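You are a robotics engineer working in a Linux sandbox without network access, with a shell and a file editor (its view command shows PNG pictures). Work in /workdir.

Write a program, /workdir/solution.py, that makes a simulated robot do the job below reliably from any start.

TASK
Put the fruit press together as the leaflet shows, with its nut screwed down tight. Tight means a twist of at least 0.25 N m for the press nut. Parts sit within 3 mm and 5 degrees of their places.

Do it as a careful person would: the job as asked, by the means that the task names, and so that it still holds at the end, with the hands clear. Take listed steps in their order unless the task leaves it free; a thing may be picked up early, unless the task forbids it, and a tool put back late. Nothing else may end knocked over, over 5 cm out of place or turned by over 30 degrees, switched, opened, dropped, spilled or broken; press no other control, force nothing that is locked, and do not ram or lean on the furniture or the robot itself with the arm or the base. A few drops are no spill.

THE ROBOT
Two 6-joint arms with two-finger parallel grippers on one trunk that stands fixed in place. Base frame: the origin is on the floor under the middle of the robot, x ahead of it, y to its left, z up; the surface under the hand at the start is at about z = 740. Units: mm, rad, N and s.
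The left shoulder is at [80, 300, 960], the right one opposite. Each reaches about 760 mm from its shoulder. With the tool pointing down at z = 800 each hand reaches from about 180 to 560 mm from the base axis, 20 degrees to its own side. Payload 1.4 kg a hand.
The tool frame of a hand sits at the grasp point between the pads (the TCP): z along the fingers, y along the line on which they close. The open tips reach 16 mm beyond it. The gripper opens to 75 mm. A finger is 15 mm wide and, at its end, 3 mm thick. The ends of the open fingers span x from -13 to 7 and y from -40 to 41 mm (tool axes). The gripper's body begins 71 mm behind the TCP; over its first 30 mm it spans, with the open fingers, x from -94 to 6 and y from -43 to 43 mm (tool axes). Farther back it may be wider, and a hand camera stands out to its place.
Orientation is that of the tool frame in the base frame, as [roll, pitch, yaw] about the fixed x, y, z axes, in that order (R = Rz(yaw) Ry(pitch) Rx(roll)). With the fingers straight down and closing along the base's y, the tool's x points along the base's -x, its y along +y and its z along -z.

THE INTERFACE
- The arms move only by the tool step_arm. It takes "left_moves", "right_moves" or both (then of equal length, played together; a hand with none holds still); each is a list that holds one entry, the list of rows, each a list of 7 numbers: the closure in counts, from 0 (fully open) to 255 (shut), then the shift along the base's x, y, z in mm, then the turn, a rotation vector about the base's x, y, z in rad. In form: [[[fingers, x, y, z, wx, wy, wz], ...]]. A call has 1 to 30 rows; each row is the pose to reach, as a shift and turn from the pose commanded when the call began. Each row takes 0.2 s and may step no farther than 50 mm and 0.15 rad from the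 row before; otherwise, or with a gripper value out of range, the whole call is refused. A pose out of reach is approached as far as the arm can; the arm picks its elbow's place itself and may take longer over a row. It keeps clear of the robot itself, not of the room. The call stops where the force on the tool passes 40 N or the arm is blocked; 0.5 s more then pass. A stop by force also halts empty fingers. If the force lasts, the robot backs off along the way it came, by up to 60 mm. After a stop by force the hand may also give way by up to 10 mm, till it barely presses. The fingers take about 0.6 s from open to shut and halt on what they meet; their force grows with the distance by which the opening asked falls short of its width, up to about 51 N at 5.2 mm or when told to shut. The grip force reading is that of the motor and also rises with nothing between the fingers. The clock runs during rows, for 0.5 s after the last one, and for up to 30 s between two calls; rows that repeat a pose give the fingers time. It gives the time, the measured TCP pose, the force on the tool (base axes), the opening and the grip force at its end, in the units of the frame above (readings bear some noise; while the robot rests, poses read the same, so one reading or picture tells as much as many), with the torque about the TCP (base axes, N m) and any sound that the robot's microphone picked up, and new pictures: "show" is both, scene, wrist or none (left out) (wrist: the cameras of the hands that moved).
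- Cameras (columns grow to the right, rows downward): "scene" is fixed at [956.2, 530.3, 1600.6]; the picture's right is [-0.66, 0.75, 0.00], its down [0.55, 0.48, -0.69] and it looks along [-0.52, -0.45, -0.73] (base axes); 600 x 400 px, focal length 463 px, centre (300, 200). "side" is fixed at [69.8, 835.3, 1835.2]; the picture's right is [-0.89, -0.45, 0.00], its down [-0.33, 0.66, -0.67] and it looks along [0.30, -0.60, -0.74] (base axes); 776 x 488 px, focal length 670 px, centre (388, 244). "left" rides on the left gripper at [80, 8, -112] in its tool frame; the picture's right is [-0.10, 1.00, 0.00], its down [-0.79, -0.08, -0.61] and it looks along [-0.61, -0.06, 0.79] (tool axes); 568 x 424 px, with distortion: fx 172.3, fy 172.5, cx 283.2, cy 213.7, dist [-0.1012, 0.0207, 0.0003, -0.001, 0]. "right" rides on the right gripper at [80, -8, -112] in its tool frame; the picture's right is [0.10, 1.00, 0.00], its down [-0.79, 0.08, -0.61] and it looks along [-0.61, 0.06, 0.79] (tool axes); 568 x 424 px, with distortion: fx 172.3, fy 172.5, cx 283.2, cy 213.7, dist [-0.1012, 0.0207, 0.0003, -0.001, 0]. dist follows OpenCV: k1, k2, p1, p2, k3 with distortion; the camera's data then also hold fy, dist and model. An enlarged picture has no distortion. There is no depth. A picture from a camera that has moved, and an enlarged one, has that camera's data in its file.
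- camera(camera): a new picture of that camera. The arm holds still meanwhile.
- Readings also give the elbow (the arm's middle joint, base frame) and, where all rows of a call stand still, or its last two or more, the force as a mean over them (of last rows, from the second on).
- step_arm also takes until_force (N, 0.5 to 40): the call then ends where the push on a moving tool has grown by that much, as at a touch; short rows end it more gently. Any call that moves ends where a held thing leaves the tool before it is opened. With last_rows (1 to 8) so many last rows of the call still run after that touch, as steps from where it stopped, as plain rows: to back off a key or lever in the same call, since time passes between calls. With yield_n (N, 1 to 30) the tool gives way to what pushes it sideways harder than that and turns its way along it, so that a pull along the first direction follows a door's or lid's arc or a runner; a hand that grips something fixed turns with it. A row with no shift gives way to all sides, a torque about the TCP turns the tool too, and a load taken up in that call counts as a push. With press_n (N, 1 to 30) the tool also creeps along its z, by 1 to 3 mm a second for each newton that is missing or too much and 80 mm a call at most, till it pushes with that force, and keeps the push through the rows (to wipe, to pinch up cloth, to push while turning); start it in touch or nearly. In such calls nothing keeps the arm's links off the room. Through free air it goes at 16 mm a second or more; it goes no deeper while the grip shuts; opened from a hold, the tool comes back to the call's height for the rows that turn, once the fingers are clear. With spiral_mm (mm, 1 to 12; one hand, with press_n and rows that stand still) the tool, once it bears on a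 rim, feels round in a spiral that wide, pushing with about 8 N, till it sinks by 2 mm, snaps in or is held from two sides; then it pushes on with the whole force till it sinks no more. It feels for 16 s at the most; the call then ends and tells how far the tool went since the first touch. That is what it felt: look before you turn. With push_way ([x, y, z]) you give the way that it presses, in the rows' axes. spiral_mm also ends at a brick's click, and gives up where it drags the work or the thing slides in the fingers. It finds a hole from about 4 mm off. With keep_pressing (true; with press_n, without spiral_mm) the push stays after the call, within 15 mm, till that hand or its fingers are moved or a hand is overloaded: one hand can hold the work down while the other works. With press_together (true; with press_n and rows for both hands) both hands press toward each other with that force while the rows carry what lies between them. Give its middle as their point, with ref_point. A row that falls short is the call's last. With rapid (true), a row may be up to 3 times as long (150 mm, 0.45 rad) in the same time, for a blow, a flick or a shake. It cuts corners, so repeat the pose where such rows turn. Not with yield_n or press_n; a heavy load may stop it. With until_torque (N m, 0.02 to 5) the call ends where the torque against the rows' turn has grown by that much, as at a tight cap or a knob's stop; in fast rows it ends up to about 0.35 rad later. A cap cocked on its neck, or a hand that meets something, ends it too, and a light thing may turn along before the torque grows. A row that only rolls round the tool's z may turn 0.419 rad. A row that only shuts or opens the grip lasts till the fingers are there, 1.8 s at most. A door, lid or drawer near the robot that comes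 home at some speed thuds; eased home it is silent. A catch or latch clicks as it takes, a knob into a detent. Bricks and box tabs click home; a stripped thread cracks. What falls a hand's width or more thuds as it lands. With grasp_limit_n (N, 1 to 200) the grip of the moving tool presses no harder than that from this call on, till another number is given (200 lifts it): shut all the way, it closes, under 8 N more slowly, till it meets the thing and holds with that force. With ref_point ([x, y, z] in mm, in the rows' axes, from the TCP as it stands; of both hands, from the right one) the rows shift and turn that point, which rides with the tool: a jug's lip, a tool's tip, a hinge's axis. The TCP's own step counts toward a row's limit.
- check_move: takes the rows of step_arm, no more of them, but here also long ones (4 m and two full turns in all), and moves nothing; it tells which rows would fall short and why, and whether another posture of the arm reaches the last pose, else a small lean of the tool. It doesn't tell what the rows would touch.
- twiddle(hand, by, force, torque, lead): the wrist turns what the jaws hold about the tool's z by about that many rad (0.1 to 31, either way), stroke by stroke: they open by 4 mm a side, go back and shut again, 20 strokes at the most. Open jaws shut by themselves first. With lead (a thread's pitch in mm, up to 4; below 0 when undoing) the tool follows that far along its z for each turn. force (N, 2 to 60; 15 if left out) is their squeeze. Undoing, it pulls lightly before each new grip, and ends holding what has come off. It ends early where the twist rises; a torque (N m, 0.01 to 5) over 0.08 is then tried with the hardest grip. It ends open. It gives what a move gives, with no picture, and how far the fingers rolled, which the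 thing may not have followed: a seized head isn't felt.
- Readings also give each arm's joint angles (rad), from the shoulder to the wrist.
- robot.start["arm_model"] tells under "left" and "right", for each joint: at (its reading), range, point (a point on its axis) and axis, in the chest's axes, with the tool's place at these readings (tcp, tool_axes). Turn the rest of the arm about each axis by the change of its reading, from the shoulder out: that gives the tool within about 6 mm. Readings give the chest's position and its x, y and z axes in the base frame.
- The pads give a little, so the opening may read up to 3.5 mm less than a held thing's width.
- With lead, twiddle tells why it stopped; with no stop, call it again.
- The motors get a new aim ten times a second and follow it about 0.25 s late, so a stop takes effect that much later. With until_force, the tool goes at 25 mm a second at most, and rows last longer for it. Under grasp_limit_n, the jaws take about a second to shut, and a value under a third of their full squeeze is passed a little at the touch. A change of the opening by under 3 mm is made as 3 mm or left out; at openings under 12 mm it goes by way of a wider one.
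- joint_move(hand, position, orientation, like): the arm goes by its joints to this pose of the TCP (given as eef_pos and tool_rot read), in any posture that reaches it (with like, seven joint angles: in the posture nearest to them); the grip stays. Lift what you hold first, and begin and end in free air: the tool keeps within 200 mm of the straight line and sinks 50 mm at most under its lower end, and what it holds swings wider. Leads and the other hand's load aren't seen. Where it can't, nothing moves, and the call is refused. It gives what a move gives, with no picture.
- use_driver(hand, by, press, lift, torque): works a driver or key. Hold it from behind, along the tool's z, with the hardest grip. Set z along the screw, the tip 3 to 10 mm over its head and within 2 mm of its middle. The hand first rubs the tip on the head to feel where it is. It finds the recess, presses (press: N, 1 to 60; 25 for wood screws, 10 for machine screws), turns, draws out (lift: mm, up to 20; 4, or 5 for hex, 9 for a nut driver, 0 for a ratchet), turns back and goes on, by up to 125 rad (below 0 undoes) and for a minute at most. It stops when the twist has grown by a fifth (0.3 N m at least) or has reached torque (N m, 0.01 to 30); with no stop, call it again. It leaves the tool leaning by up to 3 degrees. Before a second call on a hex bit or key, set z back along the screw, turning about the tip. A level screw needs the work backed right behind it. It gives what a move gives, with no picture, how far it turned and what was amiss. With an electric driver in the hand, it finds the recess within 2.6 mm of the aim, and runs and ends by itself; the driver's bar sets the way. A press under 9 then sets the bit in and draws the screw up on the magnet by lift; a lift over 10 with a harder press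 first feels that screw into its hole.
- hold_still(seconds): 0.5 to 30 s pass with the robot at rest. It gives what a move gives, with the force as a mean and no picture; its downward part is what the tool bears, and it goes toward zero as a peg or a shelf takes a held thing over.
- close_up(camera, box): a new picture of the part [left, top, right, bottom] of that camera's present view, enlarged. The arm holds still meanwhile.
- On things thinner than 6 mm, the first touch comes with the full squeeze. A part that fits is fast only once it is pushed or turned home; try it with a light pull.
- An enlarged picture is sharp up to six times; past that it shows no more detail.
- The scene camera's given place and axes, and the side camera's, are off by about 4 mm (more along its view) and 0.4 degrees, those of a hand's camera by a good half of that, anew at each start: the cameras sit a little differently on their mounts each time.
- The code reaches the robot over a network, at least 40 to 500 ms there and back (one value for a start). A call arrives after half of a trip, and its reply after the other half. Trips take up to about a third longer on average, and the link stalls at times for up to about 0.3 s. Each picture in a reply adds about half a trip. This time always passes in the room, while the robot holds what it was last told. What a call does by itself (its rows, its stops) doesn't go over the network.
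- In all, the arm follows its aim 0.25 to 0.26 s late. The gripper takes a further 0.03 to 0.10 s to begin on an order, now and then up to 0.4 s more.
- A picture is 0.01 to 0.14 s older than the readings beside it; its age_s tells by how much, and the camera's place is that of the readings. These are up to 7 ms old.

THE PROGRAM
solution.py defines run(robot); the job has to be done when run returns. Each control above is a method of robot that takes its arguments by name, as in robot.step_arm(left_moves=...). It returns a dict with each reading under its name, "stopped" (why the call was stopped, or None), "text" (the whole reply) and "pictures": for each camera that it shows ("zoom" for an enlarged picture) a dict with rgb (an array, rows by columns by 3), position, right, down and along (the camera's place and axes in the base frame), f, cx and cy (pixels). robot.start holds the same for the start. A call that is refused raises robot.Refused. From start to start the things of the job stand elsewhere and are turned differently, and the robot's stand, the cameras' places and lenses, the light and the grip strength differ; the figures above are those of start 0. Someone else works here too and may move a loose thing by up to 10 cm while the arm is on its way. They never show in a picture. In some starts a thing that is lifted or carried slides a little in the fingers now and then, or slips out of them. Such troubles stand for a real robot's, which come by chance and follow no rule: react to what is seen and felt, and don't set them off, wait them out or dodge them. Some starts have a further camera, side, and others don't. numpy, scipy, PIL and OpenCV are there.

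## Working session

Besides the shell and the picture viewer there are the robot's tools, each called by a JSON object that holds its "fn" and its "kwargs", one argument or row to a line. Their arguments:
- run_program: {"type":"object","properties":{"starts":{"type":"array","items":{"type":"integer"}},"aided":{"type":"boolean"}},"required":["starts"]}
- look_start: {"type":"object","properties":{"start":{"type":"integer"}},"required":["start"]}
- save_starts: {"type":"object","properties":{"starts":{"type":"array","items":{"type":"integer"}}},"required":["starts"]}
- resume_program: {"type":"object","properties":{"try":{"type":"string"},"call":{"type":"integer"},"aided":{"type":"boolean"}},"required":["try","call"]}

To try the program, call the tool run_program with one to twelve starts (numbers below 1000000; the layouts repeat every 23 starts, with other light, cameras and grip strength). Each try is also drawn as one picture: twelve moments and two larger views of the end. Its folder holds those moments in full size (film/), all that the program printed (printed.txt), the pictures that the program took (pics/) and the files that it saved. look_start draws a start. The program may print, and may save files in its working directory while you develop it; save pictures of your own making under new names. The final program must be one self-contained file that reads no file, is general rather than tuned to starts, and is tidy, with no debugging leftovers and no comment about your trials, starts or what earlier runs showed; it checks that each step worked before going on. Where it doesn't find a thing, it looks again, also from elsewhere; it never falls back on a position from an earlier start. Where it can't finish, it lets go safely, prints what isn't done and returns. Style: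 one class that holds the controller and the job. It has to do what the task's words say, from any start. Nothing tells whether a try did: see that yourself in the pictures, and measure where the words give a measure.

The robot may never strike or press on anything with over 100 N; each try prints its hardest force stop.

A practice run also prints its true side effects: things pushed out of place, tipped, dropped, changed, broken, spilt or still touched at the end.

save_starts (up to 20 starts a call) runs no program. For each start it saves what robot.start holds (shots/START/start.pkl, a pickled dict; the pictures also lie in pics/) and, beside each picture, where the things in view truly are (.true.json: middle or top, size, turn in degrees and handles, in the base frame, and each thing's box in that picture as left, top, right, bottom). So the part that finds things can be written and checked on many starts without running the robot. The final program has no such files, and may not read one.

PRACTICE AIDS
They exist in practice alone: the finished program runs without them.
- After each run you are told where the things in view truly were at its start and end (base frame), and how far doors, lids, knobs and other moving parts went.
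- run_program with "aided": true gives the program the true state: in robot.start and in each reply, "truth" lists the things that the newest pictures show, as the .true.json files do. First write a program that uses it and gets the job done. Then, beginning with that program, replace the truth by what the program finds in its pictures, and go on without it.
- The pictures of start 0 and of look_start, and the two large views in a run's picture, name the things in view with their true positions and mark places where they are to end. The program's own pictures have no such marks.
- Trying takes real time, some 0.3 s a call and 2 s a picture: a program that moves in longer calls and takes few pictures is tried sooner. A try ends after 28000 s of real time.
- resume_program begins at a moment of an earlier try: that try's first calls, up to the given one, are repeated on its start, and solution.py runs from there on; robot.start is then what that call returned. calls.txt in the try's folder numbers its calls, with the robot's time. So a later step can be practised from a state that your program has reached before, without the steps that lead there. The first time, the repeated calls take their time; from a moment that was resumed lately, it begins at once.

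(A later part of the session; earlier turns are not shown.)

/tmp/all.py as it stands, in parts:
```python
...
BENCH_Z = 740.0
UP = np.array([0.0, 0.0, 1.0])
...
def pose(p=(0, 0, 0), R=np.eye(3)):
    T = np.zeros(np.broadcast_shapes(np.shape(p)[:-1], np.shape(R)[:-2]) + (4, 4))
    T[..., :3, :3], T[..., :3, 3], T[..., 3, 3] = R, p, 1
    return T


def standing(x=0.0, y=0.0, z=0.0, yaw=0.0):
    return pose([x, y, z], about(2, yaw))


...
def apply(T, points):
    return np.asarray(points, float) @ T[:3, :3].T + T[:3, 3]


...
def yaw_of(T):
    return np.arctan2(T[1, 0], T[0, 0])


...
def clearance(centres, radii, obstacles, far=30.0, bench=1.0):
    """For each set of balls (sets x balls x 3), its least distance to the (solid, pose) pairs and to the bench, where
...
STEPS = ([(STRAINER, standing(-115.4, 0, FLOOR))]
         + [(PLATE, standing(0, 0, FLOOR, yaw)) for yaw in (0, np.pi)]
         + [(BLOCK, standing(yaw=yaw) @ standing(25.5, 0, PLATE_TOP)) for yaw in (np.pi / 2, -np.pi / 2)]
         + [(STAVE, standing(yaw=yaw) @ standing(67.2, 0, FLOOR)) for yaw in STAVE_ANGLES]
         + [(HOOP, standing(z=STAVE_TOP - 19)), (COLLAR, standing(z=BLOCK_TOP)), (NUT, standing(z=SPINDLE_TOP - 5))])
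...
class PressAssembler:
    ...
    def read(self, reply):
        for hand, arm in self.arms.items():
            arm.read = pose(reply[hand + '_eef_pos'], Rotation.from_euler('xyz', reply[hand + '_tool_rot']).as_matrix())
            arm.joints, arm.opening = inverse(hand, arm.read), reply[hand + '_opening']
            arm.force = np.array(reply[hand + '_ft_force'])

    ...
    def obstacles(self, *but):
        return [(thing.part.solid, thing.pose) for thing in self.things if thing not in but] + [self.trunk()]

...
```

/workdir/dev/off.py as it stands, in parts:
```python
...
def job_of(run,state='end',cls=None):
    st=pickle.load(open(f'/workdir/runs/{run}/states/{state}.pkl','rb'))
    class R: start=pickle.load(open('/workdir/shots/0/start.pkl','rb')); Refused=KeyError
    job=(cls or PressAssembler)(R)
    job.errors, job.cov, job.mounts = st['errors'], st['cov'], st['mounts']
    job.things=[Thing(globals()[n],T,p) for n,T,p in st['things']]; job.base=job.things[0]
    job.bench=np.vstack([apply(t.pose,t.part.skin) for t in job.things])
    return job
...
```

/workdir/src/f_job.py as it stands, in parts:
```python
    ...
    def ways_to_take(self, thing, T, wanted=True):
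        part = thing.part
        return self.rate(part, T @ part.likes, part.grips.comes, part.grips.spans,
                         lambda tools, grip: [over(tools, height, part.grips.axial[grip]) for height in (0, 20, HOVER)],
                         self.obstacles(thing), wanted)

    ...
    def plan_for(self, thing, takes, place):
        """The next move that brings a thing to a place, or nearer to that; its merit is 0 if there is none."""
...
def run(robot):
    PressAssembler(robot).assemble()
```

```bash
cd /workdir; sort -n /tmp/mem.txt | tail -2; for s in 56 59 61; do echo == $s; grep -n -B3 -A0 "TROUBLE" runs/028_start$s/log.txt | cut -c1-200; grep "make_out" runs/028_start$s/log.txt | cut -c1-220; done; for s in 58 60 34 51 48; do echo == $s; grep "make_out\|ROBOT\|RELAY}\|NUDGE" runs/028_start$s/log.txt | grep -v "put \|->  *{" | cut -c1-170; done
```

```text
1752 2232
1755 2228
== 56
109- 135.6   290    . call 58 l 1 miss [0.3  0.47 1.07] F [0.1 0.4 1.2] open 47.8
110- 138.3   296    ROBOT step_arm stopped in row 4 (left hand): the held thing left the tool; the commanded pose is now the measured one ['stopped in row 4 (left hand): the held thing left the tool; 
111- 138.3   296    . call 60 l 4 miss [ 3.1  -4.43  9.42] F [ 0.8 -2.  -0.3] open 0.0
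112: 138.3   296    TROUBLE the half plate slipped out of the fingers
 159.5   342    make_out half plate (v21 v22 v23) True [338.5 -244.1 739.4 y4.3 t0.2] truth [([372.0, -240.0, 761.0], -86.0, 0), ([400.0, -408.0, 761.0], -70.0, 0)]
== 59
636- 616.5  1311    travel left [578.1 -7.8 924.7 y120.0 t129.6]
637- 618.1  1314     ROBOT step_arm stopped in row 4 (left hand): the held thing left the tool; the commanded pose is now the measured one ['stopped in row 4 (left hand): the held thing left the tool;
638- 618.1  1314     . call 375 l 15 miss [174.62 355.89  -5.68] F [ 2.  -0.1 -1.8] open 0.0
639: 618.1  1314     TROUBLE the hoop slipped out of the fingers
 628.9  1328    make_out hoop (v91 v92 v93) False [759.6 271.1 740.0 y90.6 t8.0] truth [([740.0, 290.0, 751.0], -47.0, 0)]
 634.5  1338    make_out hoop (v91 v92 v93 v94 v95) False [759.6 271.1 740.0 y90.6 t8.0] truth [([740.0, 290.0, 751.0], -47.0, 0)]
 648.0  1354    make_out hoop (v96 v97 v98) True [742.3 291.1 740.5 y-1.9 t0.6] truth [([740.0, 290.0, 751.0], -47.0, 0)]
== 61
106- 125.7   266      . call 52 l 27 miss [0.58 0.12 3.57] F [ 0.  -0.5 -0.2] open 13.0
107- 130.5   273     . call 53 r 20 miss [-2.73  0.17 -2.62] F [-1.6 -0.1  0. ] open 48.0
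108- 130.5   275    fit PLATE (v20) sup 0.09 n 143 [11.6 -4.7 0.0 | 0.0 0.1 -2.5] [369.3 -256.1 740.0 y3.7 t0.1] TRUE-EST [13.18 60.24  0.03] yaw -83.0 tilt 0
109: 130.5   275    TROUBLE the half plate is not where it was
 145.2   309    make_out half plate (v21 v22 v23) True [370.0 -201.5 739.4 y7.0 t0.6] truth [([412.0, -194.0, 761.0], -83.0, 0), ([384.0, -407.0, 761.0], -95.0, 0)]
== 58
 233.9   569   take {block right merit 3.90 w24/38 lean 30 pad [  0. -34.  52.] [525.9 -77.6 805.9 y-89.7 t0.4] -> [-0.0 -25.5 67.0 y-90.0 t0.0] NUDGE}
== 60
 153.4   354   take {half plate right merit 4.00 w24/38 lean 10 pad [33.  0. 33.] [411.1 -290.7 740.0 y5.1 t0.0] -> [-126.9 -285.2 0.0 y89.8 t0.0] RELAY}
 312.3   745    make_out stave (v47 v48 v49) True [630.6 24.1 785.5 y18.2 t0.1] truth []
 865.9  1596      ROBOT step_arm stopped in row 2 (right hand): the arm was blocked (hand on something outside); the commanded pose is now the measured one ['stopped in r
 867.8  1599      ROBOT step_arm stopped in row 4 (right hand): the arm was blocked (hand on something outside); the commanded pose is now the measured one ['stopped in r
 869.6  1602      ROBOT step_arm stopped in row 4 (right hand): the arm was blocked (hand on something outside); the commanded pose is now the measured one ['stopped in r
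== 34
 235.0   543   take {block left merit 3.08 w24/75 lean 30 pad [ 0.  0. 44.] [726.6 236.0 740.0 y-12.2 t0.0] -> [113.2 -151.7 0.0 y104.9 t0.0] RELAY}
 554.6  1186    make_out stave (v82 v83 v84) True [444.1 301.9 785.6 y98.1 t0.5] truth []
 635.8  1306    make_out stave (v95 v96 v97) True [403.2 307.8 785.7 y62.0 t0.4] truth []
== 51
 377.0   948    make_out stave (v60 v61 v62) True [506.7 351.1 785.7 y170.5 t0.6] truth []
 576.5  1298    make_out stave (v93 v94 v95) True [409.3 302.3 786.1 y-118.7 t0.7] truth []
== 48
 199.6   461   take {half plate right merit 3.85 w34/48 lean 10 pad [33.  0. 33.] [433.4 -282.5 740.0 y-18.4 t0.0] -> [-83.0 -288.9 0.0 y-179.8 t0.0] RELAY}
```

```bash
cd /workdir; cat > dev/mc.py <<'E'
exec(open('/workdir/dev/off.py').read())
RUNS=['028_start56','028_start58','028_start59','028_start60','028_start61','028_start34','028_start51','028_start48','026_start1','026_start8']
def chain_of(job,thing,place):
    moves=[]
    for _ in range(6):
        plan=job.plan_for(thing,job.ways_to_take(thing,thing.pose),place)
        if plan.merit==0: return moves+['X']
        moves.append('%s%.1f'%(plan.hand[0],plan.merit))
        if plan.final: return moves
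        thing.pose=job.base.pose@plan.end
    return moves+['X']
def trial(rng,name,rest,spread,yawspread):
    part=globals()[name]
    while True:
        step=rng.choice([i for i,(p,_) in enumerate(STEPS) if p is part]); run=rng.choice(RUNS)
        job=job_of(run,'%02d'%step); loose=[t for t in job.things if t.part is part and not t.placed]
        thing=loose[rng.integers(len(loose))]; a=apply(thing.pose,part.middle)
        c=a+(job.base.pose[:3,3]-a)*(rng.random() if rng.random()<0.3 else 0)+rng.normal(size=3)*spread
        T=standing(c[0],c[1],BENCH_Z,yaw_of(thing.pose)+np.pi*rng.integers(2)+rng.normal()*yawspread)@part.rests[rest]
        if clearance(apply(T,part.skin)[None]+UP,np.zeros(len(part.skin)),job.obstacles(thing),bench=100)[0]>1: break
    thing.pose=T; t=time.time(); moves=chain_of(job,thing,STEPS[step][1])
    return run[4:],c[:2].round(),round(np.degrees(yaw_of(T))),moves,round(time.time()-t,1)
if __name__=='__main__':
    for spec in sys.argv[2:]:
        name,rest=spec.split(':'); rng=np.random.default_rng(1)
        res=[trial(rng,name,int(rest),50,0.6) for _ in range(int(sys.argv[1]))]
        print(spec,'ok %d/%d'%(sum(r[3][-1]!='X' for r in res),len(res)),'moves %.1f'%np.mean([len(r[3]) for r in res]),'time %.1f max %.1f'%(np.mean([r[4] for r in res]),max(r[4] for r in res)),flush=True)
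        if os.environ.get('V'):
            for r in res:
                if r[3][-1]=='X': print('   ',*r)
E
(V=1 python dev/mc.py 20 BLOCK:0 BLOCK:1 BLOCK:2 HOOP:0 COLLAR:0 > /tmp/mc1.txt 2>&1 &); V=1 python dev/mc.py 20 STAVE:1 STAVE:2 STRAINER:1 PLATE:0 NUT:0 > /tmp/mc2.txt 2>&1; sleep 20; cat /tmp/mc1.txt /tmp/mc2.txt
```

```text
BLOCK:0 ok 18/20 moves 1.1 time 0.3 max 0.6
    start48 [ 640. -372.] -149 ['X'] 0.3
    start60 [ 666. -191.] 22 ['X'] 0.3
BLOCK:1 ok 16/20 moves 1.9 time 0.8 max 1.6
    start60 [ 683. -244.] 86 ['X'] 1.4
    start60 [ 666. -191.] 22 ['X'] 1.5
    start60 [ 718. -331.] 117 ['X'] 1.1
    start60 [ 755. -229.] -84 ['X'] 1.4
BLOCK:2 ok 2/20 moves 1.2 time 1.4 max 2.6
    start34 [534. 299.] -172 ['X'] 2.2
    start8 [ 592. -330.] 107 ['X'] 1.9
    start60 [ 683. -244.] 86 ['X'] 0.6
    start61 [ 534. -163.] -119 ['X'] 2.6
    start58 [ 671. -297.] 84 ['X'] 0.7
    start58 [ 641. -308.] 101 ['X'] 0.6
    start58 [ 735. -347.] -99 ['X'] 2.0
    start58 [ 569. -149.] 141 ['X'] 0.9
    start59 [ 612. -181.] 61 ['X'] 2.6
    start48 [ 640. -372.] -149 ['X'] 0.6
    start34 [529. 319.] -4 ['X'] 2.5
    start59 [ 617. -390.] -101 ['X'] 1.2
    start34 [762. 269.] 175 ['X'] 0.8
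    start60 [ 666. -191.] 22 ['X'] 0.6
    start34 [540. 401.] 136 ['X'] 1.9
    start60 [ 718. -331.] 117 ['X'] 1.2
    start60 [ 755. -229.] -84 ['X'] 0.6
    start51 [464. 361.] -61 ['X'] 2.5
HOOP:0 ok 19/20 moves 1.0 time 0.1 max 0.1
    start61 [829. 295.] 161 ['X'] 0.1
COLLAR:0 ok 16/20 moves 1.0 time 0.1 max 0.2
    start1 [437. -18.] -32 ['X'] 0.2
    start34 [374. 302.] -22 ['X'] 0.2
    start56 [408. -10.] -14 ['X'] 0.2
    start34 [424. 437.] -174 ['X'] 0.2
STAVE:1 ok 9/20 moves 1.4 time 0.4 max 1.2
    start34 [490. 378.] -22 ['X'] 0.4
    start59 [562. -61.] -93 ['X'] 0.3
    start60 [578.  65.] 130 ['X'] 0.3
    start34 [627.  39.] -72 ['X'] 0.4
    start61 [ 508. -117.] 94 ['X'] 0.4
    start1 [ 432. -273.] -85 ['X'] 0.2
    start34 [505. 335.] -23 ['X'] 0.5
    start8 [ 603. -364.] 111 ['X'] 0.8
    start8 [ 571. -222.] 68 ['X'] 0.3
    start58 [547. -29.] 72 ['X'] 0.5
    start51 [437. 386.] -173 ['X'] 0.6
STAVE:2 ok 4/20 moves 1.1 time 0.5 max 1.1
    start8 [498.  79.] -76 ['X'] 0.3
    start51 [712.  89.] 159 ['X'] 0.3
    start48 [ 584. -169.] 59 ['X'] 0.3
    start60 [578.  65.] 130 ['X'] 0.3
    start60 [ 639. -193.] 73 ['X'] 0.8
    start48 [ 540. -140.] 102 ['X'] 0.7
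    start58 [ 562. -162.] 83 ['X'] 0.5
    start58 [568.  15.] 83 ['X'] 0.3
    start48 [549. 396.] -84 ['X'] 1.1
    start1 [505.  25.] -17 ['X'] 0.4
    start8 [ 472. -205.] 92 ['X'] 0.4
    start34 [505. 335.] -23 ['X'] 0.5
    start48 [546. 365.] -67 ['X'] 1.0
    start8 [ 603. -364.] 111 ['X'] 0.8
    start8 [ 571. -222.] 68 ['X'] 0.4
    start58 [547. -29.] 72 ['X'] 0.5
STRAINER:1 ok 14/20 moves 2.1 time 0.9 max 2.3
    start34 [333. 324.] 8 ['X'] 0.1
    start34 [227. 439.] 48 ['X'] 0.1
    start34 [396. 452.] -144 ['X'] 0.1
    start34 [106. 427.] 8 ['X'] 0.1
    start48 [560. -39.] -4 ['X'] 0.2
    start59 [446.  -3.] 21 ['X'] 0.2
PLATE:0 ok 20/20 moves 1.1 time 0.2 max 0.4
NUT:0 ok 18/20 moves 1.1 time 0.0 max 0.1
    start1 [431.  54.] 45 ['X'] 0.1
    start34 [306. 357.] 124 ['X'] 0.1
```

```bash
cd /workdir; sed -n 60,215p src/a_geo.py; grep -n "working" src/*.py dev/*.py dev/*.sh | cut -c1-160; cat dev/res.sh
```

```text
def turned(count):
    """That many even turns about the vertical."""
    return pose(R=about(2, 2 * np.pi * np.arange(count) / count))


def inv(T):
    return pose(-T[:3, :3].T @ T[:3, 3], T[:3, :3].T)


def apply(T, points):
    return np.asarray(points, float) @ T[:3, :3].T + T[:3, 3]


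def shifted(T, shift):
    return pose(shift) @ T


def twist(T, x):
    """T shifted by x[:3] and turned by x[3:] about its own origin, in base axes."""
    return pose(T[:3, 3] + x[:3], rot(x[3:]) @ T[:3, :3])


def offset(T, origin):
    """The twist that takes origin to T."""
    return np.r_[T[:3, 3] - origin[:3, 3], rotvec(T[:3, :3] @ origin[:3, :3].T)]


def between(start, end, mm, rad):
    """Poses on the straight way from start (left out) to end, in steps of at most that size."""
    way = offset(end, start)
    count = int(max(np.linalg.norm(way[:3]) / mm, np.linalg.norm(way[3:]) / rad)) + 1
    return [twist(start, way * (k + 1) / count) for k in range(count)]


def yaw_of(T):
    return np.arctan2(T[1, 0], T[0, 0])


def tilt_of(T):
    return np.arccos(np.clip(T[2, 2], -1, 1))


def doubt(shift, rise, tilt, turn):
    """Covariance of a pose from its spreads in the plane, in height, in tilt and about the vertical."""
    return np.diag(np.square([shift, shift, rise, tilt, tilt, turn]))


# -------------------------------------------------------------------------------------------------------- arms

SIDE = {'left': 1.0, 'right': -1.0}
SHOULDER = {hand: np.array([60, 300 * side, 960]) for hand, side in SIDE.items()}
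UPPER_ARM, FOREARM, WRIST = 264.0, 252.23, 74.0
TCP_FROM_WRIST = np.array([44.0, 0.0, 166.3])
DOWNWARD = np.diag([-1.0, 1.0, -1.0])
JOINT_LOW = np.array([-2.5, -1.536, 0.5, -1.536, -1.536, -2.059])
JOINT_HIGH = np.array([2.5, 2.059, 3.054, 1.536, 1.536, 2.059])
GRAVITY = np.array([0, 0, -9.81])
STIFFNESS = np.array([80.0, 80.0, 80.0, 10.0, 10.0, 10.0])  # N m / rad
LAG = np.radians([0.43, 0.85, 0.28, 0.25, 0.37, 0.38])  # how far each joint trails its aim, by friction and play
LAG_ONSET = np.radians([0.07, 0.05, 0.25, 0.25, 0.13, 0.15])  # the travel over which half of that builds up
LEVERS = np.array([500.0, 500.0, 400.0, 250.0, 250.0, 250.0])  # mm of way that a rad of each joint counts for


# What parts the true tool from the read one: the joints' offsets, their sag under weight, their play, the links'
# lengths, the shoulder's place, the camera's seat, and a rest that holds only near the place where it was seen.
OFFSETS, SAG, PLAY, STRETCH, MOUNT, SEAT, REST = map(slice, (0, 6, 10, 13, 15, 18, 24), (6, 10, 13, 15, 18, 24, 30))
IDEAL = np.zeros(30)
ARM_TYPICAL = np.r_[np.zeros(6), np.radians([0.04, 0.03, 0.25, 0.9]), np.radians([0.2, 0.05, 0.04]), np.zeros(17)]
ARM_SPREAD = np.r_[np.radians([0.7, 0.8, 0.8, 2.5, 2.5, 3.5]), np.radians([0.04, 0.06, 0.1, 0.3]),
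                   np.radians([0.05, 0.04, 0.03]), [1.5, 1.5], [6.0, 4.0, 3.0], [2.0, 2.0, 4.0], np.radians([0.25] * 3),
                   np.radians([0.05, 0.05, 0.07, 0.1, 0.1, 0.1])]

# All that is learnt from the landmark: its own pose, the scene camera's error and each arm's errors.
PRESS, SCENE, ARM = slice(0, 3), slice(3, 9), {'left': slice(9, 39), 'right': slice(39, 69)}


def chain(hand, q, errors=IDEAL):
    """Tool pose, a point on each joint's axis, and the axes; q may hold many postures."""
    q = np.moveaxis(q, -1, 0)
    turn = about(2, q[0])
    out, across = turn[..., 0], turn[..., 1]
    upper, fore = [UPPER_ARM, FOREARM] + errors[STRETCH]

    def link(length, rise):
        return length * (np.cos(rise)[..., None] * out + np.sin(rise)[..., None] * UP)

    lean = np.pi - q[1] - q[2] - q[3]
    shoulder = SHOULDER[hand] + errors[MOUNT] + 20 * out
    elbow = shoulder + link(upper, np.pi / 2 - q[1])
    hinge = elbow + link(fore, 1.811 - q[1] - q[2])
    wrist = hinge + link(WRIST, lean - np.pi / 2)
    leaned = turn @ about(1, -lean)
    R = leaned @ about(0, q[4]) @ about(2, q[5]) @ DOWNWARD
    points = np.stack([shoulder - 20 * out, shoulder, elbow, hinge, wrist, wrist], -2)
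    axes = np.stack([turn[..., 2], across, across, across, leaned[..., 0], -R[..., 2]], -2)
    return pose(wrist + R @ TCP_FROM_WRIST, R), points, axes


def forward(hand, q, errors=IDEAL):
    return chain(hand, q, errors)[0]


def inverse(hand, T, errors=IDEAL):
    """Joint angles for tool poses; a pose out of reach gives a stretched arm."""
    R = T[..., :3, :3]
    upper, fore = [UPPER_ARM, FOREARM] + errors[STRETCH]
    wrist = T[..., :3, 3] - R @ TCP_FROM_WRIST - SHOULDER[hand] - errors[MOUNT]
    turn = np.arctan2(wrist[..., 1], wrist[..., 0])
    M = about(2, -turn) @ R @ DOWNWARD
    lean = np.arctan2(-M[..., 0, 2], M[..., 2, 2])
    x = np.hypot(wrist[..., 0], wrist[..., 1]) - 20 - WRIST * np.sin(lean)
    z = wrist[..., 2] + WRIST * np.cos(lean)
    bend = np.arccos(np.clip((x * x + z * z - upper ** 2 - fore ** 2) / (2 * upper * fore), -1, 1))
    rise = np.arctan2(z, x) + np.arctan2(fore * np.sin(bend), upper + fore * np.cos(bend))
    q1, q2 = np.pi / 2 - rise, 1.811 - np.pi / 2 + bend
    return np.stack([turn, q1, q2, np.pi - q1 - q2 - lean, np.arcsin(np.clip(-M[..., 1, 2], -1, 1)),
                     np.arctan2(M[..., 1, 0], M[..., 1, 1])], -1)


def within_range(q):
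    """The posture within the joints' ranges; an arm stretched too far is drawn back along its line."""
    return (q + max(JOINT_LOW[2] - q[2], 0) * np.array([0, -0.5, 1, -0.5, 0, 0])).clip(JOINT_LOW, JOINT_HIGH)


def bearing_of(hand, point):
    return np.arctan2(*(point - SHOULDER[hand])[1::-1])


def room(q):
    """How far a posture stays within the joints' ranges."""
    return np.minimum(q - JOINT_LOW, JOINT_HIGH - q).min(-1)


def joint_torques(hand, q, point, force):
    """Torques (N m) that a force at a point on the tool puts on the joints."""
    _, points, axes = chain(hand, q)
    return (np.cross(point - points, force) * axes).sum(1) / 1000


def weight_torques(hand, q, load):
    """Torques of the arm's own weight and of a load (kg) in its fingers."""
    T, points, axes = chain(hand, q)
    centres = [points[1:3].mean(0), points[2:4].mean(0), points[3:5].mean(0), points[4],
               apply(T, [-44, 0, -100]), T[:3, 3]]
    masses = np.array([1.47, 0.98, 0.47, 0.4, 0.75, load])
    carried = np.array([1, 2, 3, 4, 5, 5])[:, None] >= np.arange(6)
    moments = (np.cross(np.array(centres)[:, None] - points, GRAVITY) * axes).sum(-1) / 1000
    return masses @ (moments * carried)


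def true_joints(hand, q, aim, load, errors):
    """The true joint angles at those readings."""
    angles = q + errors[OFFSETS] + errors[REST]
    angles[1:5] += errors[SAG] * weight_torques(hand, q, load)[1:5]
    angles[[0, 4, 5]] -= errors[PLAY] * np.tanh((aim - q)[[0, 4, 5]] / 0.003)
    return angles
src/e_job.py:31:        self.things, self.base, self.bench, self.working = [], None, None, None
src/e_job.py:242:        if self.working not in (None, hand):
src/e_job.py:243:            self.park(self.working)
src/e_job.py:244:        self.working = hand
src/e_job.py:269:        self.working = None
src/f_job.py:6:        if self.working:
src/f_job.py:7:            self.park(self.working)
src/f_job.py:13:            for (views, places), side in sorted(zip(sights, sides), key=lambda pair: self.nearest_hand(pair[0][1]) != self.working):
src/f_job.py:106:        merits = np.sqrt(takes.merit * leaves.merit) * [[1.03 if hand == self.working else 1] for hand in SIDE]
src/f_job.py:337:        """Draws the working hand out of its trouble, and empties it."""
src/f_job.py:338:        if self.working:
src/f_job.py:339:            hand, arm = self.working, self.arms[self.working]
src/f_job.py:493:                if self.working:
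src/f_job.py:494:                    self.park(self.working)
dev/v5.py:15:            plan.thing.pose=B@plan.end; J.working=plan.hand
dev/wrap.py:141:    return dict(errors=job.errors, cov=job.cov, mounts=job.mounts, working=job.working, bias={h: a.bias for h, a in job.arms.items()},
dev/wrap.py:148:    job.errors, job.cov, job.mounts, job.working = st['errors'], st['cov'], st['mounts'], st['working']
dev/res.sh:11:    for number in range(${FROM:-$2}, $3 + 1): job.do_step(number) if number < 18 else job.park(job.working)
#!/bin/bash
# res.sh RUN STEP LAST [extra]: build a solution that resumes RUN at STEP and goes on till LAST; prints the call to resume at
cat > /tmp/res.py <<X


_FROM = '/workdir/runs/$1'


def _main(job):
    _restore(job, pickle.load(open('/workdir/runs/$1/states/' + '$2'.zfill(2) + '.pkl', 'rb')))
    for number in range(${FROM:-$2}, $3 + 1): job.do_step(number) if number < 18 else job.park(job.working)
    _after(job)


def _after(job): pass
X
/workdir/dev/build.sh /tmp/res.py $4
python -c "
import pickle;print('call',pickle.load(open('/workdir/runs/$1/states/'+'$2'.zfill(2)+'.pkl','rb'))['calls'])"
```

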